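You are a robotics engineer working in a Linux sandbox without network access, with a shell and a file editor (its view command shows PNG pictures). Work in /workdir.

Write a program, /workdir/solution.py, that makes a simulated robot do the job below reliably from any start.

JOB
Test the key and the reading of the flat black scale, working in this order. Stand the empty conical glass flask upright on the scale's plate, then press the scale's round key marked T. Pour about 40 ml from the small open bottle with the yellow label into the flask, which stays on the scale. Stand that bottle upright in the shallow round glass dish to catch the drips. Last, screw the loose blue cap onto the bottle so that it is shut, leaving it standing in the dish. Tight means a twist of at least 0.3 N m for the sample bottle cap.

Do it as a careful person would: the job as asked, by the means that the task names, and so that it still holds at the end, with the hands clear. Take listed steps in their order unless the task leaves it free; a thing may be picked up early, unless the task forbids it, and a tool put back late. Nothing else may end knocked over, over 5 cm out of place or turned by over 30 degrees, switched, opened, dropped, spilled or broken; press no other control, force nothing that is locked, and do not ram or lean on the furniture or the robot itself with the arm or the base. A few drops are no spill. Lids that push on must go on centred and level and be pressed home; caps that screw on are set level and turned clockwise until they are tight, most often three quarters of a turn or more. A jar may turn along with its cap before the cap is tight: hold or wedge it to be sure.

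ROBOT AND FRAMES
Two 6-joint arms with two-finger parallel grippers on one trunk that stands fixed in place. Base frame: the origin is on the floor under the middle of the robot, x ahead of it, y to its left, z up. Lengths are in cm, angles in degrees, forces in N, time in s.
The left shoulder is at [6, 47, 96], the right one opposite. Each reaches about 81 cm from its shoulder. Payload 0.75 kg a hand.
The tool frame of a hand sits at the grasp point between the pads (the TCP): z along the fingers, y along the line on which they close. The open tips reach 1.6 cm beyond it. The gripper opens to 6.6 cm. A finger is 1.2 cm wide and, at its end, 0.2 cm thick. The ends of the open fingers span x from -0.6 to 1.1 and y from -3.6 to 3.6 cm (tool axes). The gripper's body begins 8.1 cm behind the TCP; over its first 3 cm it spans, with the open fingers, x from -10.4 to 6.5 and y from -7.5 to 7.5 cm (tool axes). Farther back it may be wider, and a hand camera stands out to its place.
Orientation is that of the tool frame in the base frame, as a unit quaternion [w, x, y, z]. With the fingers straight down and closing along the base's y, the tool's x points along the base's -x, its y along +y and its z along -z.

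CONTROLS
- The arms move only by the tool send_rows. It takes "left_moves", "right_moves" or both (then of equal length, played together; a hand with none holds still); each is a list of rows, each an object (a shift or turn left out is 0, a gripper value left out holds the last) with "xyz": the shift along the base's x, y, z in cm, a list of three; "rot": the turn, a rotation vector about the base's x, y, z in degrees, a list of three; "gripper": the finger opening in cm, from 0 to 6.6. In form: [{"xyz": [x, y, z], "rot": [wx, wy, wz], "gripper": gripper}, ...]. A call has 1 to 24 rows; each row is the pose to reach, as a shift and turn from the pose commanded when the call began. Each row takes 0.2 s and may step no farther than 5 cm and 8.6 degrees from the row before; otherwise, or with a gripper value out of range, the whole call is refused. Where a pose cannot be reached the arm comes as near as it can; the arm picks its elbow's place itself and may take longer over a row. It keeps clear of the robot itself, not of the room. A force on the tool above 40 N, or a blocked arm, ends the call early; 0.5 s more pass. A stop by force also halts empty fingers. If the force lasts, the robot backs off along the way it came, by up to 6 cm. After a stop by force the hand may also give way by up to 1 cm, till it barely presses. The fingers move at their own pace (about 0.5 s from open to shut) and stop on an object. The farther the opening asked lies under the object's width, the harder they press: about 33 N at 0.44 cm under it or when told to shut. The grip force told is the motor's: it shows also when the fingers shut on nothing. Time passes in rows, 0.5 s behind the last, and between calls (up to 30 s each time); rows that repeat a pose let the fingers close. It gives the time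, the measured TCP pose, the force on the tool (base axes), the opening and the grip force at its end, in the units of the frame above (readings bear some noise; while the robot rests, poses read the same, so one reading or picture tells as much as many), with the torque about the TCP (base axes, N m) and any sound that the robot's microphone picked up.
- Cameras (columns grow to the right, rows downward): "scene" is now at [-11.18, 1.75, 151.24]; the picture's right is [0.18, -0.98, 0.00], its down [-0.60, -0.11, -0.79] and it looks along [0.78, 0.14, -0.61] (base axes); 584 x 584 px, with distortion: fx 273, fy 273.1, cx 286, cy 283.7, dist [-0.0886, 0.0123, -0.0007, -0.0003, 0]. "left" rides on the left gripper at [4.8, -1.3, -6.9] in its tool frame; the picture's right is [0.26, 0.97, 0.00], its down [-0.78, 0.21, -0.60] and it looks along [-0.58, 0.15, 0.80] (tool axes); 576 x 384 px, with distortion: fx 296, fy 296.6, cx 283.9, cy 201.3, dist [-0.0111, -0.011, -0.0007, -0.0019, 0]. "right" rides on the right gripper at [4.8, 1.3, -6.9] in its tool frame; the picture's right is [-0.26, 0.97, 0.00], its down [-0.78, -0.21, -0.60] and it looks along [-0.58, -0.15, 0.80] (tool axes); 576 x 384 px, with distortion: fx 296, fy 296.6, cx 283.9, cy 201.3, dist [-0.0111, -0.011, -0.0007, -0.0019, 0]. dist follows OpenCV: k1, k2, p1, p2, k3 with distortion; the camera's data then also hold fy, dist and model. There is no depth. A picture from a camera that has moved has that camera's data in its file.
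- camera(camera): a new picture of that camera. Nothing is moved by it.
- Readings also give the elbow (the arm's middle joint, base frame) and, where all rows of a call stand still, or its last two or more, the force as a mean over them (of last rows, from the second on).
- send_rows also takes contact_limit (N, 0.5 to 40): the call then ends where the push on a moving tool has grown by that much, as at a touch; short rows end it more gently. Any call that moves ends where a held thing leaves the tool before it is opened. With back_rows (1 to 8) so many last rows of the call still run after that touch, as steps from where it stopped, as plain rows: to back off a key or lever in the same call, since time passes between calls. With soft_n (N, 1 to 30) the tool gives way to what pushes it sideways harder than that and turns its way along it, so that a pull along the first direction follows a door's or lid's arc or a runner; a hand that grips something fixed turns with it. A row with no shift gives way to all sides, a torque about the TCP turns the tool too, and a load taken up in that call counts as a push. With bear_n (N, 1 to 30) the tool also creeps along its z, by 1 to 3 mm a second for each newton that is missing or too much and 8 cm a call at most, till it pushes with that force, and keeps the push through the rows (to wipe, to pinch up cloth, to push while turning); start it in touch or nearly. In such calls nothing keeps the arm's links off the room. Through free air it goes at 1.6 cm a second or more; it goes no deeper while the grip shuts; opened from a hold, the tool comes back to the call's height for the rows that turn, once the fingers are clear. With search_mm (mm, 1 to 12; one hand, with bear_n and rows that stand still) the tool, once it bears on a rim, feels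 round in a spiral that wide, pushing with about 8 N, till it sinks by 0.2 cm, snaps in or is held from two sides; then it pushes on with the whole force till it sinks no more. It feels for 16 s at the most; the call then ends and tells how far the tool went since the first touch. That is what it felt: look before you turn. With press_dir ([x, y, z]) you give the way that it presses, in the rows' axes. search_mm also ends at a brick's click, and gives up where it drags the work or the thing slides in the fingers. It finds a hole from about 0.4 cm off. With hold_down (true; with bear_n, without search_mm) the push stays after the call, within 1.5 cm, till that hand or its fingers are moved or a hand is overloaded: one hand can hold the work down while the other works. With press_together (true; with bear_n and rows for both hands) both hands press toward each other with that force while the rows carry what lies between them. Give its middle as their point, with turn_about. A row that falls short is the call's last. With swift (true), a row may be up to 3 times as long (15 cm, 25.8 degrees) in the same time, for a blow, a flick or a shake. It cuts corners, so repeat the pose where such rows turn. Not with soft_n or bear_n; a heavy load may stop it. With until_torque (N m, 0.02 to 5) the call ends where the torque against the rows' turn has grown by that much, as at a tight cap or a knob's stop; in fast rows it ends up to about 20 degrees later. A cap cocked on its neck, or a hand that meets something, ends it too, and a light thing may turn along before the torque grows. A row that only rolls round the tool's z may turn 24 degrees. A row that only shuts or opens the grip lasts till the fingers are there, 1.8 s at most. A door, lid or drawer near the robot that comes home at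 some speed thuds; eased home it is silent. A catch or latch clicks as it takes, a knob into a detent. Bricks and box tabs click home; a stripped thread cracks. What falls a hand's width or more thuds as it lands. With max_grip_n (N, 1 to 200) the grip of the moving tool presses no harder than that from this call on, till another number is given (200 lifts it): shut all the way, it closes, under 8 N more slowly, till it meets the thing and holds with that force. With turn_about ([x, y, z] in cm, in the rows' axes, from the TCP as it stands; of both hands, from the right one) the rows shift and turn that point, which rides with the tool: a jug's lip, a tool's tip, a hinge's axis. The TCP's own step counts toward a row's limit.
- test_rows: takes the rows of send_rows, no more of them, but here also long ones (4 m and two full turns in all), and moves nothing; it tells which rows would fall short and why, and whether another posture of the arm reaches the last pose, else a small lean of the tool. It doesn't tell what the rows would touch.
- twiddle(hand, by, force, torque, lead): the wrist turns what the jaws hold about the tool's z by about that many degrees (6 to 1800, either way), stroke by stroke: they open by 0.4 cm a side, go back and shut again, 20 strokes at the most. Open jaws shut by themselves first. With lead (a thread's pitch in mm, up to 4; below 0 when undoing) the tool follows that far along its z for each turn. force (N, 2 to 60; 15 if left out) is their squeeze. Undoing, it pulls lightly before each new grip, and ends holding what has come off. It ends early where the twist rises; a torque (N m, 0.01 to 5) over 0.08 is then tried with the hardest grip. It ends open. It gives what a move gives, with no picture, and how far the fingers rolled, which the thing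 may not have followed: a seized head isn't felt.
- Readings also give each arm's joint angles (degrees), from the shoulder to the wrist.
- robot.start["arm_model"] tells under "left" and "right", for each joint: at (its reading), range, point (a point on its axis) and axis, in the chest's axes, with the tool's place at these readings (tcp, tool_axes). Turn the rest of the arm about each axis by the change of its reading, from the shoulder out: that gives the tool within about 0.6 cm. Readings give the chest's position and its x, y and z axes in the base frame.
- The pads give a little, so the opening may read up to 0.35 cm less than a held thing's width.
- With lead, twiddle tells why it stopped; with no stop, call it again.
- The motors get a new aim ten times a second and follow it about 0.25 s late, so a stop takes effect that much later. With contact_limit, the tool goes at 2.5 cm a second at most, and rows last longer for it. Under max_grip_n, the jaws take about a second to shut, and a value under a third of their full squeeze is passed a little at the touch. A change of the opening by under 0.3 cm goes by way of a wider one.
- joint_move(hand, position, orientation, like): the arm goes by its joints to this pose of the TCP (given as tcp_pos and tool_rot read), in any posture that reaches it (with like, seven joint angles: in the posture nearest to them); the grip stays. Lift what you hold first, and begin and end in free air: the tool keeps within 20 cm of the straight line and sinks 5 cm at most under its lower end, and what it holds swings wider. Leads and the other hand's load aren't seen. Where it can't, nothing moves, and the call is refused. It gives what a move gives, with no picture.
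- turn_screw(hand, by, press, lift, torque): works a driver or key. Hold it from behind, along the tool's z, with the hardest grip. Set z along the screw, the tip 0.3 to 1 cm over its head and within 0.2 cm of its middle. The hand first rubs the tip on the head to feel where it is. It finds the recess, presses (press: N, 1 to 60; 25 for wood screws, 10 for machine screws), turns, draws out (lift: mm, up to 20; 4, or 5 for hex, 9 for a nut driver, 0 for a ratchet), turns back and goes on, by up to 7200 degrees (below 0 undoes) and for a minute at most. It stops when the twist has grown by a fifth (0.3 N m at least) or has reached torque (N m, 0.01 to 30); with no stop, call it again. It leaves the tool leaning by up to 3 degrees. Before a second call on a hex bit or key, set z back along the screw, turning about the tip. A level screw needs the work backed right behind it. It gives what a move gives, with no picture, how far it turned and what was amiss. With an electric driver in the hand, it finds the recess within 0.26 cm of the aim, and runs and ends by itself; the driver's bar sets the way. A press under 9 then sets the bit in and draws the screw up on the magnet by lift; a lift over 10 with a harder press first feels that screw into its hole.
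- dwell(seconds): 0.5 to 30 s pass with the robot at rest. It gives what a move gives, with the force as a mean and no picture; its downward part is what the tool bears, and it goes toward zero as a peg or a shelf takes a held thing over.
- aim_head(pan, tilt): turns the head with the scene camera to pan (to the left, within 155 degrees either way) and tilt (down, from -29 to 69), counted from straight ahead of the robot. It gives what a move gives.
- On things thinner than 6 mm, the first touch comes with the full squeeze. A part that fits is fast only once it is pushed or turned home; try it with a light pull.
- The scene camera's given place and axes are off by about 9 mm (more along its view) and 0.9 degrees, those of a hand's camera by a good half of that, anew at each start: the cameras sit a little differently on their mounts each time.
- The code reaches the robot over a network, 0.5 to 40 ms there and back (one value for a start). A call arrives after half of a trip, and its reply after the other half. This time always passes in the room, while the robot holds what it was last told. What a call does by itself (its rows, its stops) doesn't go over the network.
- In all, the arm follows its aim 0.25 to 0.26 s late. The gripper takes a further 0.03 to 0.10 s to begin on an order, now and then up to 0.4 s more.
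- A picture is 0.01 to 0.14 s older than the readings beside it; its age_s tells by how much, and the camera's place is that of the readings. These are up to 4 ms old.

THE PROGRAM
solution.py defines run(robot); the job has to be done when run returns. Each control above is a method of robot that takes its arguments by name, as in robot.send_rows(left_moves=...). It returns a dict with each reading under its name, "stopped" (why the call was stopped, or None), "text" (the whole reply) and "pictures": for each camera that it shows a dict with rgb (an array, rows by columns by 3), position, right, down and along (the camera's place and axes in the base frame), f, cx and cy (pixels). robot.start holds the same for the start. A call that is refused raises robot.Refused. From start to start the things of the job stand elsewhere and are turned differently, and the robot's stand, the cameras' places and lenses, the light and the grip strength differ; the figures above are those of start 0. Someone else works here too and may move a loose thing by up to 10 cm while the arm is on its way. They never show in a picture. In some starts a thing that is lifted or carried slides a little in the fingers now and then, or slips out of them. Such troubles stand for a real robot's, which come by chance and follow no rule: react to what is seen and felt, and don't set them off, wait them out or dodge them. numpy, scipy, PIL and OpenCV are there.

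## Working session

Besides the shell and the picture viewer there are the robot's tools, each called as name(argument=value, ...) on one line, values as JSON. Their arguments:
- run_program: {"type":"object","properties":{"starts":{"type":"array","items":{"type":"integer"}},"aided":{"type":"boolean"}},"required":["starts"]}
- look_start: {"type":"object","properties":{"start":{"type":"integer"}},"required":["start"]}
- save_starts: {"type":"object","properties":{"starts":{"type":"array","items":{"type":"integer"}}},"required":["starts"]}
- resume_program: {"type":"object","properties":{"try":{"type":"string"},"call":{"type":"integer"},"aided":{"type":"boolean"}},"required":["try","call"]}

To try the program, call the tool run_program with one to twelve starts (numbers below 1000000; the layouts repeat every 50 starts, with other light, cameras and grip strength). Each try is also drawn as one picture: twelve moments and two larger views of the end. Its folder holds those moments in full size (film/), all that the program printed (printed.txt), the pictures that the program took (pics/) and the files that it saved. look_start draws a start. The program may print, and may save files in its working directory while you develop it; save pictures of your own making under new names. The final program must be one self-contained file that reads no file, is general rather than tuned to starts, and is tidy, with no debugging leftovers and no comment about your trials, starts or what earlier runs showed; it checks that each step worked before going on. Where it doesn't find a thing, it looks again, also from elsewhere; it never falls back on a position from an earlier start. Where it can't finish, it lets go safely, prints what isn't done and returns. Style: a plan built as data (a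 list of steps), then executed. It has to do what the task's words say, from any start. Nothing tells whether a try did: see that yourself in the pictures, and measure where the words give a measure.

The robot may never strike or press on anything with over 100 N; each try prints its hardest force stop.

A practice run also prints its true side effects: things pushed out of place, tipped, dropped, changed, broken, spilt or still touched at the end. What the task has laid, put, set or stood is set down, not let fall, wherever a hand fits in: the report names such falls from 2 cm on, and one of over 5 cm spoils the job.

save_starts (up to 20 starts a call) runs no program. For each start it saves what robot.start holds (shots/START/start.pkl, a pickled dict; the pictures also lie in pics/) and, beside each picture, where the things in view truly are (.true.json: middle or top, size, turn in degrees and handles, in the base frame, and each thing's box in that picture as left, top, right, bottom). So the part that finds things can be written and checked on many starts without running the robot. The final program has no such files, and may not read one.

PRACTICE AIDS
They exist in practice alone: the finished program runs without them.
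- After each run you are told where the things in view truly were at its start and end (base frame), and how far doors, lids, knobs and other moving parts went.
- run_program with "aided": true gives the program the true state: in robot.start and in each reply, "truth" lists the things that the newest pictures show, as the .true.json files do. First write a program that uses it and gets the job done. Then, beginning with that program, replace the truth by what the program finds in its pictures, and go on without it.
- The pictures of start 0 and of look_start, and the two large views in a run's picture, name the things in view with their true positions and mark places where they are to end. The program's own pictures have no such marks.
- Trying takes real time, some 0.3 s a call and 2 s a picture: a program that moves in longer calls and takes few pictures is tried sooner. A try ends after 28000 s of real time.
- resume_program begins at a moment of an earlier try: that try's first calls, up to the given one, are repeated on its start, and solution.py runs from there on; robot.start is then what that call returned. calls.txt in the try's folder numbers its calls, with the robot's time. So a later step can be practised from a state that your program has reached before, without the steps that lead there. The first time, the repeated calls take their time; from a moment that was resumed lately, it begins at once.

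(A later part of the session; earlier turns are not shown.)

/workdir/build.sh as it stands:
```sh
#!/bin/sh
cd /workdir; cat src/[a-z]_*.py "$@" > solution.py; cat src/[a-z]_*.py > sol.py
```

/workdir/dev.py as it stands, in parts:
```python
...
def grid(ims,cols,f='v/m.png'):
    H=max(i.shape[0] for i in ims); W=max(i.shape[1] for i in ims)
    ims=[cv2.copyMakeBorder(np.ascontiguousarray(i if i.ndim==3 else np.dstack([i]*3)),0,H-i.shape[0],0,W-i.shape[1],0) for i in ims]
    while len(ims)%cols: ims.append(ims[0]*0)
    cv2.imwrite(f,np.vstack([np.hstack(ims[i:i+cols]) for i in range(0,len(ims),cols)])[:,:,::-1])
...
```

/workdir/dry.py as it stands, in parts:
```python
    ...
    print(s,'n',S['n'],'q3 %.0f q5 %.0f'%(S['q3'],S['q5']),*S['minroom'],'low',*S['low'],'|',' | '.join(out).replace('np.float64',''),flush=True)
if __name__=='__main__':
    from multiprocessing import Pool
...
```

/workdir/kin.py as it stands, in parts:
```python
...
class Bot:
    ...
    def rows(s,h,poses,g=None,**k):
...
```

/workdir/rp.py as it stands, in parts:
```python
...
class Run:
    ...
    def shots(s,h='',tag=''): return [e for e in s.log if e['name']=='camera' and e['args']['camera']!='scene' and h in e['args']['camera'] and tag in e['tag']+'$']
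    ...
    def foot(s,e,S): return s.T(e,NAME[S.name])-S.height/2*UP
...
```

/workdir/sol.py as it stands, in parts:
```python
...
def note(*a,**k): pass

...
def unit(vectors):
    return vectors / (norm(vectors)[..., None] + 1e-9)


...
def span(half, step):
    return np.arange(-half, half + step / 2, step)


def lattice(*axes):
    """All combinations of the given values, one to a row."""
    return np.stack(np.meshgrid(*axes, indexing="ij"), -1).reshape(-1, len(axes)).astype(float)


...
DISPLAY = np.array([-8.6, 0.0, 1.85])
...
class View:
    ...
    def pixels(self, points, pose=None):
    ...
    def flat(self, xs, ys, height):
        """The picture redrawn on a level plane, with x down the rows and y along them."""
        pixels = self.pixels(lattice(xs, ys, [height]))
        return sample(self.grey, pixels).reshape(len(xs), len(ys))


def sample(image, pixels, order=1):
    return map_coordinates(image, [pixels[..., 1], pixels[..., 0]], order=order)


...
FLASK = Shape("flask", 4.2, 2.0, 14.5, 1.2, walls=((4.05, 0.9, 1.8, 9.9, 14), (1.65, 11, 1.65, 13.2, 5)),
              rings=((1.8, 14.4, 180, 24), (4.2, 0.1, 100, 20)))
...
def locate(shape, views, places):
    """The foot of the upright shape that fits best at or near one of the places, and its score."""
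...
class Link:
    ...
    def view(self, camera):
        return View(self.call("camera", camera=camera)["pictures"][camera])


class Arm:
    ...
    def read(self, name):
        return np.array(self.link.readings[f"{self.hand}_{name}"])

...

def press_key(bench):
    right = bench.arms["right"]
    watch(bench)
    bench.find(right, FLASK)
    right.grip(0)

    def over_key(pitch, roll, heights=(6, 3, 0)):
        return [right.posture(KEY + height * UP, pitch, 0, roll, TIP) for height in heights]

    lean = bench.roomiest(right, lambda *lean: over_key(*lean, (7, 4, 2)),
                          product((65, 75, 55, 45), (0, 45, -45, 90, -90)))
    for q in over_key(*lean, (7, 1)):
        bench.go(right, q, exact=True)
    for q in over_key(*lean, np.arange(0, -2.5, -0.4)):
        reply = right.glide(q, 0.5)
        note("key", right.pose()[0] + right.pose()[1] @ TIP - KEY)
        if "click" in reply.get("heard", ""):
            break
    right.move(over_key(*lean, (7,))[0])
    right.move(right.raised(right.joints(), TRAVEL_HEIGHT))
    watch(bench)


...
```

View /workdir/v/m.png

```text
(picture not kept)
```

```bash
cd /workdir && cat > t24.py <<'E'
from rp import *
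from sol import *
LAB={'026_start12':[125,125,128,127,126,127,129,128,128,128,129],'026_start33':[125,125,139,144,145,145,152,156,158,154,155],'027_start4':[125,0,19,24,26,27,36,40,42,42,41],'027_start35':[125,0,18,23,24,24,35,39,41,42,39],'027_start37':[125,0,18,24,25,26,34,38,39,40,38]}
S=[]
for n,l in LAB.items():
    r=Run(n); E=[e for e in r.shots('left') if e['tag'].startswith(('press_key','pour'))]
    for e,k in zip(E,l): S.append((r.view(e),k))
if __name__=='__main__':
  C=[]
  for v,k in S:
    xs,ys=span(1.9,.02),span(3.7,.02); im=v.flat(DISPLAY[0]-xs,-ys,DISPLAY[2])
    gx=np.gradient(im[:,60:-60].mean(1)); gy=np.gradient(np.r_[im[42:52],im[138:146]].mean(0))
    C.append(((xs[gx[:60].argmax()]+xs[-60:][gx[-60:].argmin()])/2,(ys[gy[:60].argmax()]+ys[-60:][gy[-60:].argmin()])/2))
  print(np.array(C)[::11].T)
  for P in(1.06,1.08,1.1,1.12,1.09):
    px=P/8; G={}
    for (v,k),(cx,cy) in zip(S,C):
        t=str(k)
        for ch,x0 in [(c,-6.5+8*i-4*len(t)) for i,c in enumerate(t)]+[('g',-2.5+4*len(t))]:
            im=v.flat(DISPLAY[0]-cx-(np.arange(13)-7)*px,-cy-(x0+.5+np.arange(8))*px,DISPLAY[2]); full=v.flat(DISPLAY[0]-cx-span(1,.05),-cy-span(2.7,.05),DISPLAY[2])
            hi,lo=np.percentile(full,80),np.percentile(full,.5); G.setdefault(ch,[]).append((hi-im)/(hi-lo))
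    print(P,np.mean([np.var(g,0).mean() for g in G.values()]))
  A=np.hstack([np.median(G[c],0) for c in '0123456789g'])
  for row in A: print('    "'+''.join(' .+#'[int(np.clip(x*3.3+.4,0,3))] for x in row)+'",')
E
python3 t24.py
```

```text
[[-0.03  0.    0.08  0.11  0.06]
 [ 0.04 -0.05 -0.15 -0.2  -0.07]]
1.06 0.010812447
1.08 0.009461384
1.1 0.008412535
1.12 0.0078058024
1.09 0.008879845
    " .+++.     ..     ....  ..++..     ...   ......   .++..  ......   .....  ..++.          ",
    ".####+.  .+#+.   +++++. +#++#+.    +#+. .+#++++. +##+++ .++++++. +++++. .####+.         ",
    "+#+.+#+ .+##+.  .##++#+.#+..+#.   .###. .##.... .##..+. ....+##..#+..++.+#+..++.    .   ",
    "##. .#+....#+.  ... .#+..   +#..  ++##. .#+     +#.  .      .#+ +#+  +#.+#.  +#.  .++.++",
    "#+  .##.  .#+.      .#+.  ..#+.. ++.+#. .#++++. +#+....    .+#. .++..#+.+#.  +#. .##+++#",
    "#+  .##.  .#+.     .##.  .+##.  .++.+#. .##++++.+##++++    .#+   +#+##. +#+..##+ +#+  +#",
    "#+  .##.  .#+.    .##+   .++++. ++. +#. .....+#.+#+..+#.  .+#.  .##++++..+#++##+.+#.  .+",
    "#+. .##.  .#+.   .##.       +#+.#+++##+.     +#++#.  +#.  .#+   +#+  +#. ....+#..++.  .+",
    "##. .#+   .#+.  .##.    +.  +#+.++++###.... .+#++#.  +#.  +#.   +#.  +#+ .. .+#. +#.  .#",
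    "+#+.+#+ ..+##+..+##+++..#+..##+. ...+#+..#+++##..++.+##. .+#.   +#+.+##..++.+#+  .++..+#",
    ".+###+. .++++++.+#+++++.++###+.     .+. .+++#+.  .+###.  .++.   .+++#+. .+###+.  .++++++",
    " ....     ....  .......  ....       ..    ...     ....    .       ....    ...     .....+",
    "                                                                                 .++..++",
```

```bash
cd /workdir && python3 - <<'E'
s=open('t24.py').read()
s=s.replace("(1.06,1.08,1.1,1.12,1.09)","(1.12,1.16,1.18,1.14)").replace("(np.arange(13)-7)","(np.arange(13)-6.6)").replace("-6.5+8*i","-6.6+8*i").replace("-2.5+4*len","-1.6+4*len").replace("x*3.3+.4","x*3.5+.25")
open('t24.py','w').write(s)
E
python3 t24.py | tee v/glyph.txt
```

```text
[[-0.03  0.    0.08  0.11  0.06]
 [ 0.04 -0.05 -0.15 -0.2  -0.07]]
1.12 0.0081868535
1.16 0.007598622
1.18 0.007615978
1.14 0.0077918633
    " ..++.     ...    ....   .+++.      .+.   .....   .++..  ......   .....   .++.          ",
    " +#++#+   .##+   .+++++ .##+##.    .##.  +##+++  .##+++  ++++#+. +#+++. .+#++++         ",
    ".#+..#+. .+##+   +#+.+#.++. .#+.  .+##+ .+#.     ##. +.  ....#+..##..++..#+..+#.  ..    ",
    "+#.  +#. ...#+   ..  +#.    .#+.  +++#+ .++.    .#+         .#+ .#+  +#.+#+  +#..++++++.",
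    "+#.  +#.   .#+      .##.   .+#.  .+..#+ .##+++. .#++++.    .++. .++.+#+ +#+  +#.+#+.++#.",
    "+#.  +#.   .#+     .##.   .+#+.  ++ .#+ .++++++.+##++#+.   +#.   .##+#+ .#+.+##.+#.  ++.",
    "+#.  +#.   .#+    .+#.     .+++.+#..+#+      +#.+#+ .+#.  .##   .#+..++. .++++#.++.  ++.",
    "+#.  +#.   .#+   .##.    .   +#.+#++###.     +#+.#+  +#.  .#+   +#+  +#.  .. +#.++.  ++.",
    ".#+ .#+   .+#+. .+#+... ++. .##.....+##..++..##..#+  +#.  +#.   +#+..+#...+ .##.++. .+#.",
    ".+#+##.  .+###+++###+++.+##+##+     .#. .+#+##+  ++++#+   +#.   .++++#+ .+#+##. .++++#+.",
    " .+++.   ............... .+++.      ...   ....    .+++.   ..     ..+..    +++.   ....++.",
    "                                                                                 ..  ++.",
    "                                                                                .++++++ ",
```

```bash
cd /workdir && sed -i 's/(1.12,1.16,1.18,1.14)/(1.165,)/' t24.py && python3 t24.py | grep '^    "' > v/glyph.txt && python3 - <<'E'
g=open('v/glyph.txt').read()
open('src/c_view_display.py','w').write('''

# The display's ten digits and its "g", eight dots wide each.
GLYPHS = np.hsplit(np.array([[" .+#".index(dot) for dot in row] for row in [
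'''+g+''']], float), 11)
GLYPH_DOT = 0.1456


def printed(grams):
    """The dots of the display when it shows that weight."""
    text = np.hstack([GLYPHS[int(digit)] for digit in str(grams)] + [np.zeros((13, 5)), GLYPHS[10]])
    return np.pad(text, ((0, 0), ((39 - text.shape[1]) // 2,) * 2)).ravel()


def read_display(view):
    """The grams that the display shows in a view, or None if it is not legible."""
    dots = DISPLAY - GLYPH_DOT * lattice(np.arange(13) - 6.6, np.arange(39) - 19.1, [0])
    shifts = lattice(span(0.6, 0.05), span(0.6, 0.05), [0])
    seen, known = (unit(rows - rows.mean(1, keepdims=True)) for rows in
                   (-sample(view.grey, view.pixels(dots + shifts[:, None])), np.array([*map(printed, range(400))])))
    likeness = (seen @ known.T).max(0)
    note("  read", int(likeness.argmax()), np.sort(likeness)[-2:])
    return int(likeness.argmax()) if likeness.max() > 0.8 else None
''')
E
./build.sh; python3 - <<'E'
from t24 import *
N=[]; sol.note=lambda *a:N.append(a)
t=time.time()
for v,k in S:
    g=sol.read_display(v)
    if g!=k: print('WRONG',k,N[-1])
A=np.array([n[2] for n in N]); print(np.sort(A[:,1])[:8],np.sort(A[:,1]-A[:,0])[:8],(time.time()-t)/len(S))
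r=Run('027_start4'); ims=[]
for n in('027_start4','027_start37','027_start35'):
    r=Run(n); e=r.shots('left','pour')[2]; v=r.view(e); ims.append(v.rgb.astype(np.uint8)); f=r.foot(e,FLASK)
    print(sol.locate(FLASK,[v],f[None]),f)
grid(ims,3)
E
```

```text
[0.86 0.87 0.88 0.88 0.88 0.88 0.88 0.89] [0.01 0.02 0.02 0.02 0.02 0.02 0.02 0.02] 0.03532449115406383
(array([ 1.58, -0.12,  1.75]), np.float64(0.5399981952566268)) [ 1.7  -0.2   1.75]
(array([-0.86, -2.38,  1.75]), np.float64(0.5565469825624542)) [-1.1  -2.3   1.75]
(array([1.92, 0.  , 1.75]), np.float64(0.4791223771905057)) [1.8  0.   1.75]
```

View /workdir/v/m.png

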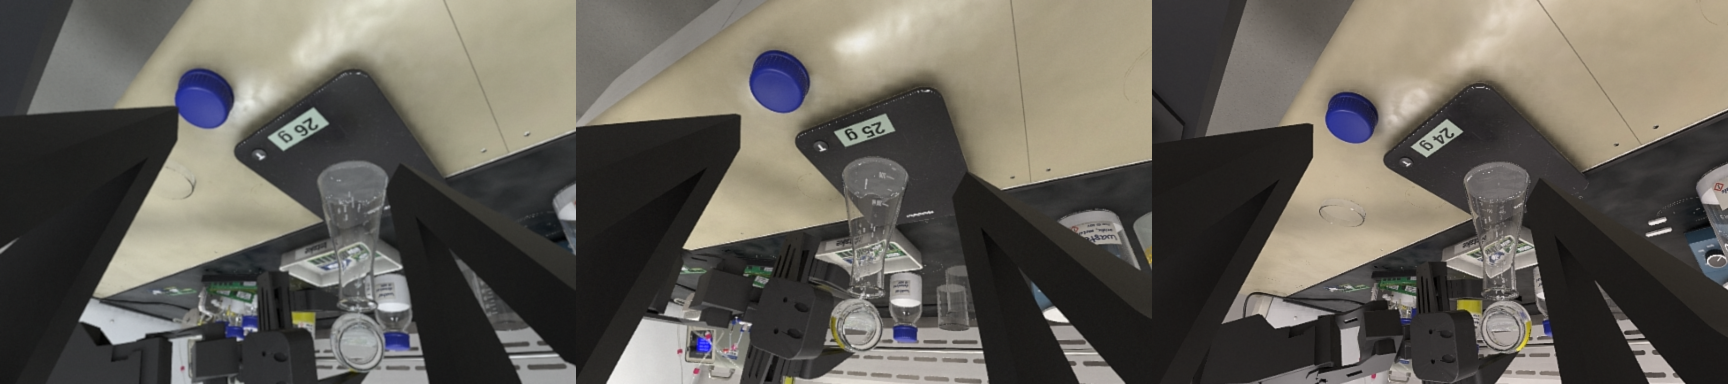

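```bash
cd /workdir && ls && wc -l src/* && cat build.sh && cat src/a_head.py src/b_geom.py
```

```text
build.sh
dev.py
devtail.py
dry.py
e1.py
e10.py
e11.py
e12.py
e13.py
e14.py
e15.py
e2.py
e3.py
e4.py
e5.py
e6.py
e7.py
e8.py
e9.py
errfit.py
g1.py
g2.py
kin.py
kin2.py
lag.py
lay.py
m.py
mont.py
pics
pose_fit.py
res.py
rp.py
runs
sh.py
shots
sol.py
solution.py
src
start0
state.py
t1.py
t10.py
t11.py
t12.py
t13.py
t14.py
t15.py
t16.py
t17.py
t18.py
t19.py
t2.py
t20.py
t21.py
t22.py
t23.py
t24.py
t3.py
t4.py
t5.py
t6.py
t7.py
t8.py
t9.py
tab.py
v
   18 src/a_head.py
  112 src/b_geom.py
  166 src/c_view.py
   36 src/c_view_display.py
  108 src/d_things.py
  261 src/e_arm.py
  207 src/f_skills.py
  220 src/g_steps.py
 1128 total
#!/bin/sh
cd /workdir; cat src/[a-z]_*.py "$@" > solution.py; cat src/[a-z]_*.py > sol.py
"""Weigh about 40 ml of a sample into a flask, stand the bottle in its dish and cap it.

Lengths are in cm and angles in degrees. Places are given in the bench frame: its origin lies on
the table under the middle of the scale, x points from the display to the scale's back, z is up.
Each arm learns where it stands in that frame from its own camera's pictures of the scale.
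"""
from copy import copy
from dataclasses import dataclass
from itertools import product

import cv2
import numpy as np
from scipy.ndimage import gaussian_filter1d, map_coordinates
from scipy.optimize import least_squares
from scipy.spatial.distance import cdist
from scipy.spatial.transform import Rotation

def note(*a,**k): pass

# ---------------------------------------------------------------- geometry

UP = np.array([0.0, 0.0, 1.0])


class Trouble(Exception):
    """A step did not work out this time."""


def rotation(vector):
    return Rotation.from_rotvec(np.array(vector, float), degrees=True).as_matrix()


def rotation_vector(matrix):
    return Rotation.from_matrix(matrix).as_rotvec(degrees=True)


def about_x(angle):
    return rotation([angle, 0, 0])


def about_y(angle):
    return rotation([0, angle, 0])


def about_z(angle):
    return rotation([0, 0, angle])


def norm(vectors):
    return np.linalg.norm(vectors, axis=-1)


def unit(vectors):
    return vectors / (norm(vectors)[..., None] + 1e-9)


def level(vectors):
    return vectors * np.array([1.0, 1.0, 0.0])


def at_height(point, height):
    return level(point) + height * UP


def heading(vector):
    return np.degrees(np.arctan2(vector[1], vector[0]))


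def tilt_of(axis):
    return np.degrees(np.arccos(np.clip(axis[2], -1, 1)))


def span(half, step):
    return np.arange(-half, half + step / 2, step)


def lattice(*axes):
    """All combinations of the given values, one to a row."""
    return np.stack(np.meshgrid(*axes, indexing="ij"), -1).reshape(-1, len(axes)).astype(float)


UPPER_ARM = np.array([5.955, 0.0, 30.0])
FOREARM = 30.0
WRIST_TO_TCP = 19.98
JOINT_RANGE = np.array([[-170, -100, 25, -165, 7, -168], [170, 68, 172, 165, 120, 168]])


def chain(q):
    """The tool's place and axes, and each joint's place and axis, counted from the shoulder."""
    waist = about_z(q[0])
    upper = waist @ about_y(q[1])
    lower = upper @ about_y(q[2] - 90) @ about_x(q[3])
    tool = lower @ about_y(q[4] + 90) @ about_z(q[5])
    elbow = upper @ UPPER_ARM
    wrist = elbow + FOREARM * lower[:, 0]
    pivots = np.array([np.zeros(3), np.zeros(3), elbow, wrist, wrist, wrist])
    axes = np.array([UP, waist[:, 1], waist[:, 1], lower[:, 0], lower[:, 1], tool[:, 2]])
    return wrist + WRIST_TO_TCP * tool[:, 2], tool, pivots, axes


def tool_axes(azimuth, pitch, roll=0.0):
    """Fingers toward the azimuth, pitched down from level, then rolled about themselves."""
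    return about_z(azimuth) @ about_y(pitch + 90) @ about_z(roll)


def inverse(tcp, tool):
    """Joint angles for a tool pose counted from the shoulder, or None if it is out of reach."""
    wrist = tcp - WRIST_TO_TCP * tool[:, 2]
    upper, set_back = norm(UPPER_ARM), np.degrees(np.arctan2(UPPER_ARM[0], UPPER_ARM[2]))
    cosine = (wrist @ wrist - upper**2 - FOREARM**2) / (2 * upper * FOREARM)
    if abs(cosine) > 1:
        return None
    bend = np.arccos(cosine)
    lift = np.degrees(np.arctan2(FOREARM * np.sin(bend), upper + FOREARM * cosine))
    arm = heading(wrist), tilt_of(unit(wrist)) - lift - set_back, np.degrees(bend) + set_back
    rest = (about_z(arm[0]) @ about_y(arm[1] + arm[2] - 90)).T @ tool
    twist = np.degrees(np.arctan2(rest[1, 2], -rest[2, 2]))
    rest = about_x(-twist) @ rest
    pitch, roll = np.arctan2(-rest[2, 2], rest[0, 2]), np.arctan2(rest[1, 0], rest[1, 1])
    q = np.array([*arm, twist, np.degrees(pitch), np.degrees(roll)])
    return q if (JOINT_RANGE[0] <= q).all() and (q <= JOINT_RANGE[1]).all() else None



def ease(q):
    """How far a posture is from being awkward: 0 if it is, 2 or more if it is an easy one.

    The wrist is kept bent: when it is nearly straight, the hand strays from where it is read.
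    """
    return min((q[2] - 38) / 8, (q[4] - 13) / 3.5, *(JOINT_RANGE[1] - abs(q))[3:] / [10, 3, 5])
```

```bash
cd /workdir && cat src/c_view.py src/c_view_display.py src/d_things.py
```

```text
# ---------------------------------------------------------------- pictures

TABLE_HEIGHT = 90.0
TABLE_FRONT, TABLE_BACK = -21.0, 9.5
SCALE_HALF = np.array([11.0, 8.47])
SCALE_TOP, SCALE_RIM = 1.8, 1.7
PAN = np.array([1.8, 0.0, SCALE_TOP])
DISPLAY = np.array([-8.6, 0.0, 1.85])
DISPLAY_HALF = np.array([1.2, 3.0])
KEY = np.array([-8.6, -5.5, 2.1])
GLOW = 0.24  # pixels by which a bright area spreads into a dark one


class View:
    """A picture with its camera's place and axes, and a mask of what the fingers leave free."""

    def __init__(self, picture):
        self.rgb = np.asarray(picture["rgb"], np.float32)
        self.grey = self.rgb.mean(2)
        self.free = np.ones(self.grey.shape, np.uint8)
        self.focal = np.array([picture["f"], picture["fy"]])
        self.centre = np.array([picture["cx"], picture["cy"]])
        self.distortion = picture["dist"][:4]
        self.place = np.array(picture["position"], float)
        axes = np.c_[picture["right"], picture["down"], picture["along"]]
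        self.axes = Rotation.from_matrix(axes).as_matrix()

    def moved(self, change):
        """The camera's pose after a shift and a turn (six numbers, or rows of six)."""
        return self.place + change[..., :3], rotation(change[..., 3:]) @ self.axes

    def pixels(self, points, pose=None):
        place, axes = pose or (self.place, self.axes)
        seen = (points - place[..., None, :]) @ axes
        depth = np.maximum(seen[..., 2], 0.3)
        x, y = seen[..., 0] / depth, seen[..., 1] / depth
        k1, k2, p1, p2 = self.distortion
        r2 = np.minimum(x * x + y * y, 3)
        gain = 1 + r2 * (k1 + k2 * r2) + 2 * (p1 * y + p2 * x)
        return np.stack([x * gain + p2 * r2, y * gain + p1 * r2], -1) * self.focal + self.centre

    def hide(self, points):
        """Mask what lies behind the body that the points span."""
        corners = cv2.convexHull(self.pixels(points).clip(-2000, 2000).astype(np.int32))
        cv2.fillConvexPoly(self.free, corners, 0)
        cv2.polylines(self.free, [corners], True, 0, 9)

    def flat(self, xs, ys, height):
        """The picture redrawn on a level plane, with x down the rows and y along them."""
        pixels = self.pixels(lattice(xs, ys, [height]))
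        return sample(self.grey, pixels).reshape(len(xs), len(ys))


def sample(image, pixels, order=1):
    return map_coordinates(image, [pixels[..., 1], pixels[..., 0]], order=order)


def across(tangents):
    return unit(tangents[..., ::-1] * [-1, 1])


def edge(start, end, count, bright):
    """Points of a straight edge, each with a neighbour along it and one on its bright side."""
    points = np.linspace(start, end, count)
    along = unit(points[-1] - points[0])
    return np.stack([points, points + 0.05 * along, points + 0.05 * np.array(bright)])


def scale_edges(eye):
    """Edges of the display, the table's back and the plate, less those seen against its shadow."""
    (x, _, z), (deep, wide), (long, broad) = DISPLAY, DISPLAY_HALF, SCALE_HALF
    edges = []
    if eye[0] > -long - 3:
        edges.append(edge([-long, -6, SCALE_RIM], [-long, 6, SCALE_RIM], 16, [-1, 0, 0]))
    for s in (1, -1):
        edges += [edge([x + s * deep, -2.6, z], [x + s * deep, 2.6, z], 12, [-s, 0, 0]),
                  edge([x - 0.8, s * wide, z], [x + 0.8, s * wide, z], 8, [0, -s, 0]),
                  edge([TABLE_BACK, s * 13, 0], [TABLE_BACK, s * 38, 0], 16, [-1, 0, 0])]
        if s * eye[1] < broad + 3:
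            edges.append(edge([-8.5, s * broad, SCALE_RIM], [6, s * broad, SCALE_RIM], 24, [0, s, 0]))
    return np.concatenate(edges, 1)


FINGER_LINES = np.array([
    [[-0.155, -0.03, 1.58], [-2.83, 0.69, -6.0]],
    [[0.805, 0.22, 1.58], [2.37, 3.36, -6.0]],
    [[-0.155, -0.03, 1.58], [0.805, -0.025, 1.58]],
])
FINGER_HULL = np.vstack([*FINGER_LINES, [[-2.8, 3.4, -6], [2.4, 0.7, -5], [3.3, 2.5, -5.2]]])


def on_finger(points, side, opening):
    """Tool coordinates of points that are counted from a finger's inner face."""
    return (np.array(points) + [0, opening / 2, 0]) * [1, side, 1]


def finger_edges(opening):
    """The outline of both fingers in the tool frame, as the hand's own camera sees it."""
    edges = []
    for side in (1, -1):
        (a, b), (c, d), (e, f) = on_finger(FINGER_LINES, side, opening)
        edges += [edge(a + 0.03 * (b - a), a + 0.55 * (b - a), 20, [-1, 0, 0]),
                  edge(c + 0.03 * (d - c), c + 0.4 * (d - c), 20, [1, 0, 0]),
                  edge(e + 0.2 * (f - e), e + 0.8 * (f - e), 8, [0, 0, 1])]
    return np.concatenate(edges, 1)


def edge_normals(view, edges):
    at, ahead, bright = view.pixels(edges)
    normals = across(ahead - at)
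    return at, normals * np.sign(((bright - at) * normals).sum(1))[:, None]


def trace_edges(view, edges, reach):
    """Near each edge point, the pixel where the picture steps most steeply from dark to bright."""
    at, normals = edge_normals(view, edges)
    steps = span(reach + 2, 0.25)
    lines = at[:, None] + normals[:, None] * steps[:, None]
    grey = np.mean([sample(view.grey, lines + k * across(normals)[:, None]) for k in (-1, 0, 1)], 0)
    slopes = 4 * gaussian_filter1d(grey, 3, axis=1, order=1)[:, 8:-8]
    clear = sample(view.free, lines, 0).all(1) & (slopes.max(1) > 8)
    return at + normals * (steps[slopes.argmax(1) + 8, None] + GLOW), normals, clear


def align(view, edges, guesses, leeway):
    """Move the view's camera till the edges fit its picture. Gives the pose's covariance or None."""
    normals = 4 * edge_normals(view, edges)[1]
    at = view.pixels(edges[0], view.moved(guesses))
    step = sample(view.grey, at + normals, 0) - sample(view.grey, at - normals, 0)
    shown = sample(view.free, at + normals, 0) * sample(view.free, at - normals, 0)
    best = guesses[(np.clip(step, -60, 60) * shown).sum(1).argmax()]
    view.place, view.axes = view.moved(best)
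    for reach in (10, 6, 3, 2):
        found, normals, clear = trace_edges(view, edges, reach)

        def misfit(change):
            gaps = (view.pixels(edges[0], view.moved(change)) - found) * normals
            return np.r_[gaps[clear].sum(1), 0.3 * (best + change) / leeway]

        fit = least_squares(misfit, np.zeros(6), loss="cauchy", f_scale=max(0.4, reach / 5))
        view.place, view.axes = view.moved(fit.x)
        best = best + fit.x
    fitting = (abs(fit.fun[:-6]) < 0.7).sum()
    view.info = fitting, clear.sum(), np.median(abs(fit.fun)), best, found, normals, clear
    if fitting < max(45, 0.7 * clear.sum()):
        return None
    return 0.5**2 * np.linalg.inv(fit.jac.T @ fit.jac + np.diag((0.3 / leeway) ** 2))


def find_bench(view):
    """Origin and heading of the bench frame from the head camera's picture, or None."""
    xs, ys = np.arange(10, 100, 0.4), np.arange(-55, 55, 0.4)
    above = np.log(view.flat(xs, ys, TABLE_HEIGHT + SCALE_TOP) + 20)
    patch = span(14, 0.4)
    matches = []
    for yaw in span(30, 1.5):
        points = (lattice(patch, patch, [0]) @ about_z(yaw))[:, :2]
        dark = (abs(points) < SCALE_HALF).all(1) | (points[:, 0] > TABLE_BACK - 1.5)
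        bright = ~dark | (abs(points - DISPLAY[:2]) < DISPLAY_HALF).all(1)
        pattern = bright.reshape(len(patch), -1).astype(np.float32)
        _, score, _, (j, i) = cv2.minMaxLoc(cv2.matchTemplate(above, pattern, cv2.TM_CCOEFF_NORMED))
        matches.append((score, xs[i] + 14, ys[j] + 14, yaw))
    score, x, y, yaw = max(matches)
    view.info = score
    return (np.array([x, y, TABLE_HEIGHT]), yaw) if score > 0.6 else None


# The display's ten digits and its "g", eight dots wide each.
GLYPHS = np.hsplit(np.array([[" .+#".index(dot) for dot in row] for row in [
    "  .++.      ..     ...    .+..      ...   .....   ..+.   ......   .....   ..+           ",
    " +##+#.   .+#+   .+++++ .+####.    .##.  +##+++  .##+++  ++++++. .++++.  +##+++         ",
    ".##..#+.  +##+   +#+.+#..#...#+.   +##.  +#+..   +#..+.  ...+#+..##..++..##..+#.  .     ",
    ".#+  +#.  ..#+   ..  +#. .  .##.  +++#+ .++.    .#+         .#+ .#+  +#..#+  +#..++++++.",
    "+#.  +#.   .#+      .##.   .+#.  .#..#+ .##+++. .#+.++.    .++   ++.+#+ .#+  +#.+#+.+#+.",
    "+#.  +#.   .#+     .+#+   .+#+.  ++ .#. .++++++..##++#+.   +#.   .##+#. .#+.+##.#+. .++.",
    "+#.  +#.   .#+    .+#+     ..++.+#. +#+  .   +#..#+..+#.  .##   .#+..++. .++++#.#+   ++.",
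    "+#+  +#.   .#+   .+#.    .   +#.+#++###+     +#..#+  +#.  .#+   .#+  +#.  .. +#.++   ++.",
    ".#+ .##.   .##. .+#+... ++. .##.....+##..++..##..++. +#.  +#.   .#+..+#. .+ .##.++. .#+.",
    " +#+##.  .+###++.###+++..+#+##+     .#+ .+#+##+  .+++#+   ++.   .+#++#+ .+#+##. .++++#+.",
    "  .++.    .............. .+++.      ...   ....    .++..   ..      .+..    .++.   ....++.",
    "                                                                                ... .++ ",
    "                                                                                .+++++. ",
]], float), 11)
GLYPH_DOT = 0.1456


def printed(grams):
    """The dots of the display when it shows that weight."""
    text = np.hstack([GLYPHS[int(digit)] for digit in str(grams)] + [np.zeros((13, 5)), GLYPHS[10]])
    return np.pad(text, ((0, 0), ((39 - text.shape[1]) // 2,) * 2)).ravel()


def read_display(view):
    """The grams that the display shows in a view, or None if it is not legible."""
    dots = DISPLAY - GLYPH_DOT * lattice(np.arange(13) - 6.6, np.arange(39) - 19.1, [0])
    shifts = lattice(span(0.6, 0.05), span(0.6, 0.05), [0])
    seen, known = (unit(rows - rows.mean(1, keepdims=True)) for rows in
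                   (-sample(view.grey, view.pixels(dots + shifts[:, None])), np.array([*map(printed, range(400))])))
    likeness = (seen @ known.T).max(0)
    note("  read", int(likeness.argmax()), np.sort(likeness)[-2:])
    return int(likeness.argmax()) if likeness.max() > 0.8 else None

# ---------------------------------------------------------------- round things


@dataclass(frozen=True)
class Shape:
    """A round thing by the lines that it shows, with heights counted from its foot."""

    name: str
    radius: float
    top_radius: float
    height: float
    weight: float
    walls: tuple  # straight stretches of its profile: radius and height at either end, points
    rings: tuple  # radius, height, how far round it shows from the front, points
    blue: bool = False

    def outline(self, feet, axes, eye):
        """Points of its lines and their directions, for rows of poses."""
        feet, axes = feet[:, None], np.broadcast_to(axes, feet.shape)[:, None]
        above = ((eye - feet) * axes).sum(-1, keepdims=True)
        front = eye - feet - above * axes
        away, front = norm(front)[..., None], unit(front)
        side = np.cross(axes, front)
        points, directions = [], []
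        for (r0, z0, r1, z1, count), sign in product(self.walls, (1, -1)):
            r, z = np.linspace([r0], [r1], count), np.linspace([z0], [z1], count)
            slope = (r1 - r0) / (z1 - z0)
            angle = sign * np.arccos(np.clip((r + slope * (above - z)) / away, -1, 1))
            spoke = np.cos(angle) * front + np.sin(angle) * side
            points.append(feet + r * spoke + z * axes)
            directions.append(slope * spoke + axes)
        for r, z, arc, count in self.rings:
            angle = np.radians(np.linspace([-arc], [arc], 2 * count + 1)[1::2])
            points.append(feet + r * (np.cos(angle) * front + np.sin(angle) * side) + z * axes)
            directions.append(np.cos(angle) * side - np.sin(angle) * front)
        return np.concatenate(points, 1), np.concatenate(directions, 1)

    def hull(self, foot, axis):
        """Points on its surface."""
        side = unit(np.cross(axis, [0, 1, 0]))
        spokes = rotation(np.outer(np.arange(0, 360, 20), axis)) @ side
        sections = np.linspace([self.radius, 0], [self.top_radius, self.height], 4)
        return np.concatenate([foot + r * spokes + z * axis for r, z in sections])

    def gaps(self, foot, points):
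        """How far the points are from it when it stands upright."""
        heights = points[:, 2] - foot[2]
        radii = np.interp(heights, [0, 0.7 * self.height], [self.radius, self.top_radius])
        return np.maximum(norm(level(points - foot)) - radii, heights - self.height)


FLASK = Shape("flask", 4.2, 2.0, 14.5, 1.2, walls=((4.05, 0.9, 1.8, 9.9, 14), (1.65, 11, 1.65, 13.2, 5)),
              rings=((1.8, 14.4, 180, 24), (4.2, 0.1, 100, 20)))
BOTTLE = Shape("bottle", 2.8, 2.4, 9.35, 1.7, walls=((2.8, 0.6, 2.8, 4.8, 9), (2.1, 7.7, 2.1, 8.9, 4)),
               rings=((1.95, 9.35, 180, 24), (2.28, 6.8, 100, 16), (2.72, 0.2, 90, 14)))
DISH = Shape("dish", 3.8, 3.8, 1.5, 0.3, walls=(), rings=((3.7, 1.45, 180, 48), (3.7, 0.1, 70, 10)))


def with_cap(name, radius, weight, z):
    """A thing that is known by the blue cap, whose lower edge is z above its foot."""
    return Shape(name, radius, 2.6, z + 2.5, weight, walls=((2.58, z + 0.2, 2.58, z + 1.9, 5),),
                 rings=((-2.45, z + 2.4, 80, 20), (2.6, z, 80, 20)), blue=True)


CAP_LOOSE, CAP_TIGHT = 7.85, 7.25
CAP = with_cap("cap", 2.6, 0.1, 0.0)
COVERED = with_cap("covered bottle", 2.8, 0.0, CAP_LOOSE)
SHUT = with_cap("shut bottle", 2.8, 0.0, CAP_TIGHT)


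def line_field(view, blue, blur):
    """At each pixel a complex number: twice the angle of the line there, and how plain it is (to 1)."""
    rgb = np.log(cv2.GaussianBlur(view.rgb, (0, 0), 0.7) + 40)
    image = rgb[..., 2] - rgb[..., :2].mean(2) if blue else rgb.mean(2)
    dx, dy = cv2.Scharr(image, -1, 1, 0) / 32, cv2.Scharr(image, -1, 0, 1) / 32
    xx, yy, xy = (cv2.GaussianBlur(part, (0, 0), blur) for part in (dx * dx, dy * dy, dx * dy))
    return (yy - xx - 2j * xy) / (xx + yy + (0.06 if blue else 0.015) * np.sqrt(xx + yy) + 1e-9)


class Finder:
    """Scores poses of a shape by how well its outline lies on the lines in some views."""

    def __init__(self, shape, views, blur=0.8):
        self.shape, self.views = shape, views
        self.fields = [line_field(view, shape.blue, blur) for view in views]

    def scores(self, feet, axes=UP, order=1):
        total, count = 0.0, 12.0
        for view, field in zip(self.views, self.fields):
            points, directions = self.shape.outline(feet, axes, view.place)
            at = view.pixels(points)
            along = unit(view.pixels(points + 0.02 * directions) - at) @ [1, -1j]
            shown = sample(view.free, at, 0)
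            total = total + ((sample(field, at, order) * along**2).real * shown).sum(1)
            count = count + shown.sum(1)
        return total / np.sqrt(count * (12 + len(self.views) * shown.shape[1]))


def locate(shape, views, places):
    """The foot of the upright shape that fits best at or near one of the places, and its score."""
    rough = Finder(shape, views, 1.6).scores(places, order=0)
    near = lattice(span(0.2, 0.2), span(0.2, 0.2), [0])
    feet = (places[np.argsort(-rough)[:40], None] + near).reshape(-1, 3)
    finder = Finder(shape, views)
    feet = feet[finder.scores(feet).argmax()] + lattice(span(0.2, 0.04), span(0.2, 0.04), [0])
    scores = finder.scores(feet)
    return feet[scores.argmax()], scores.max()
```

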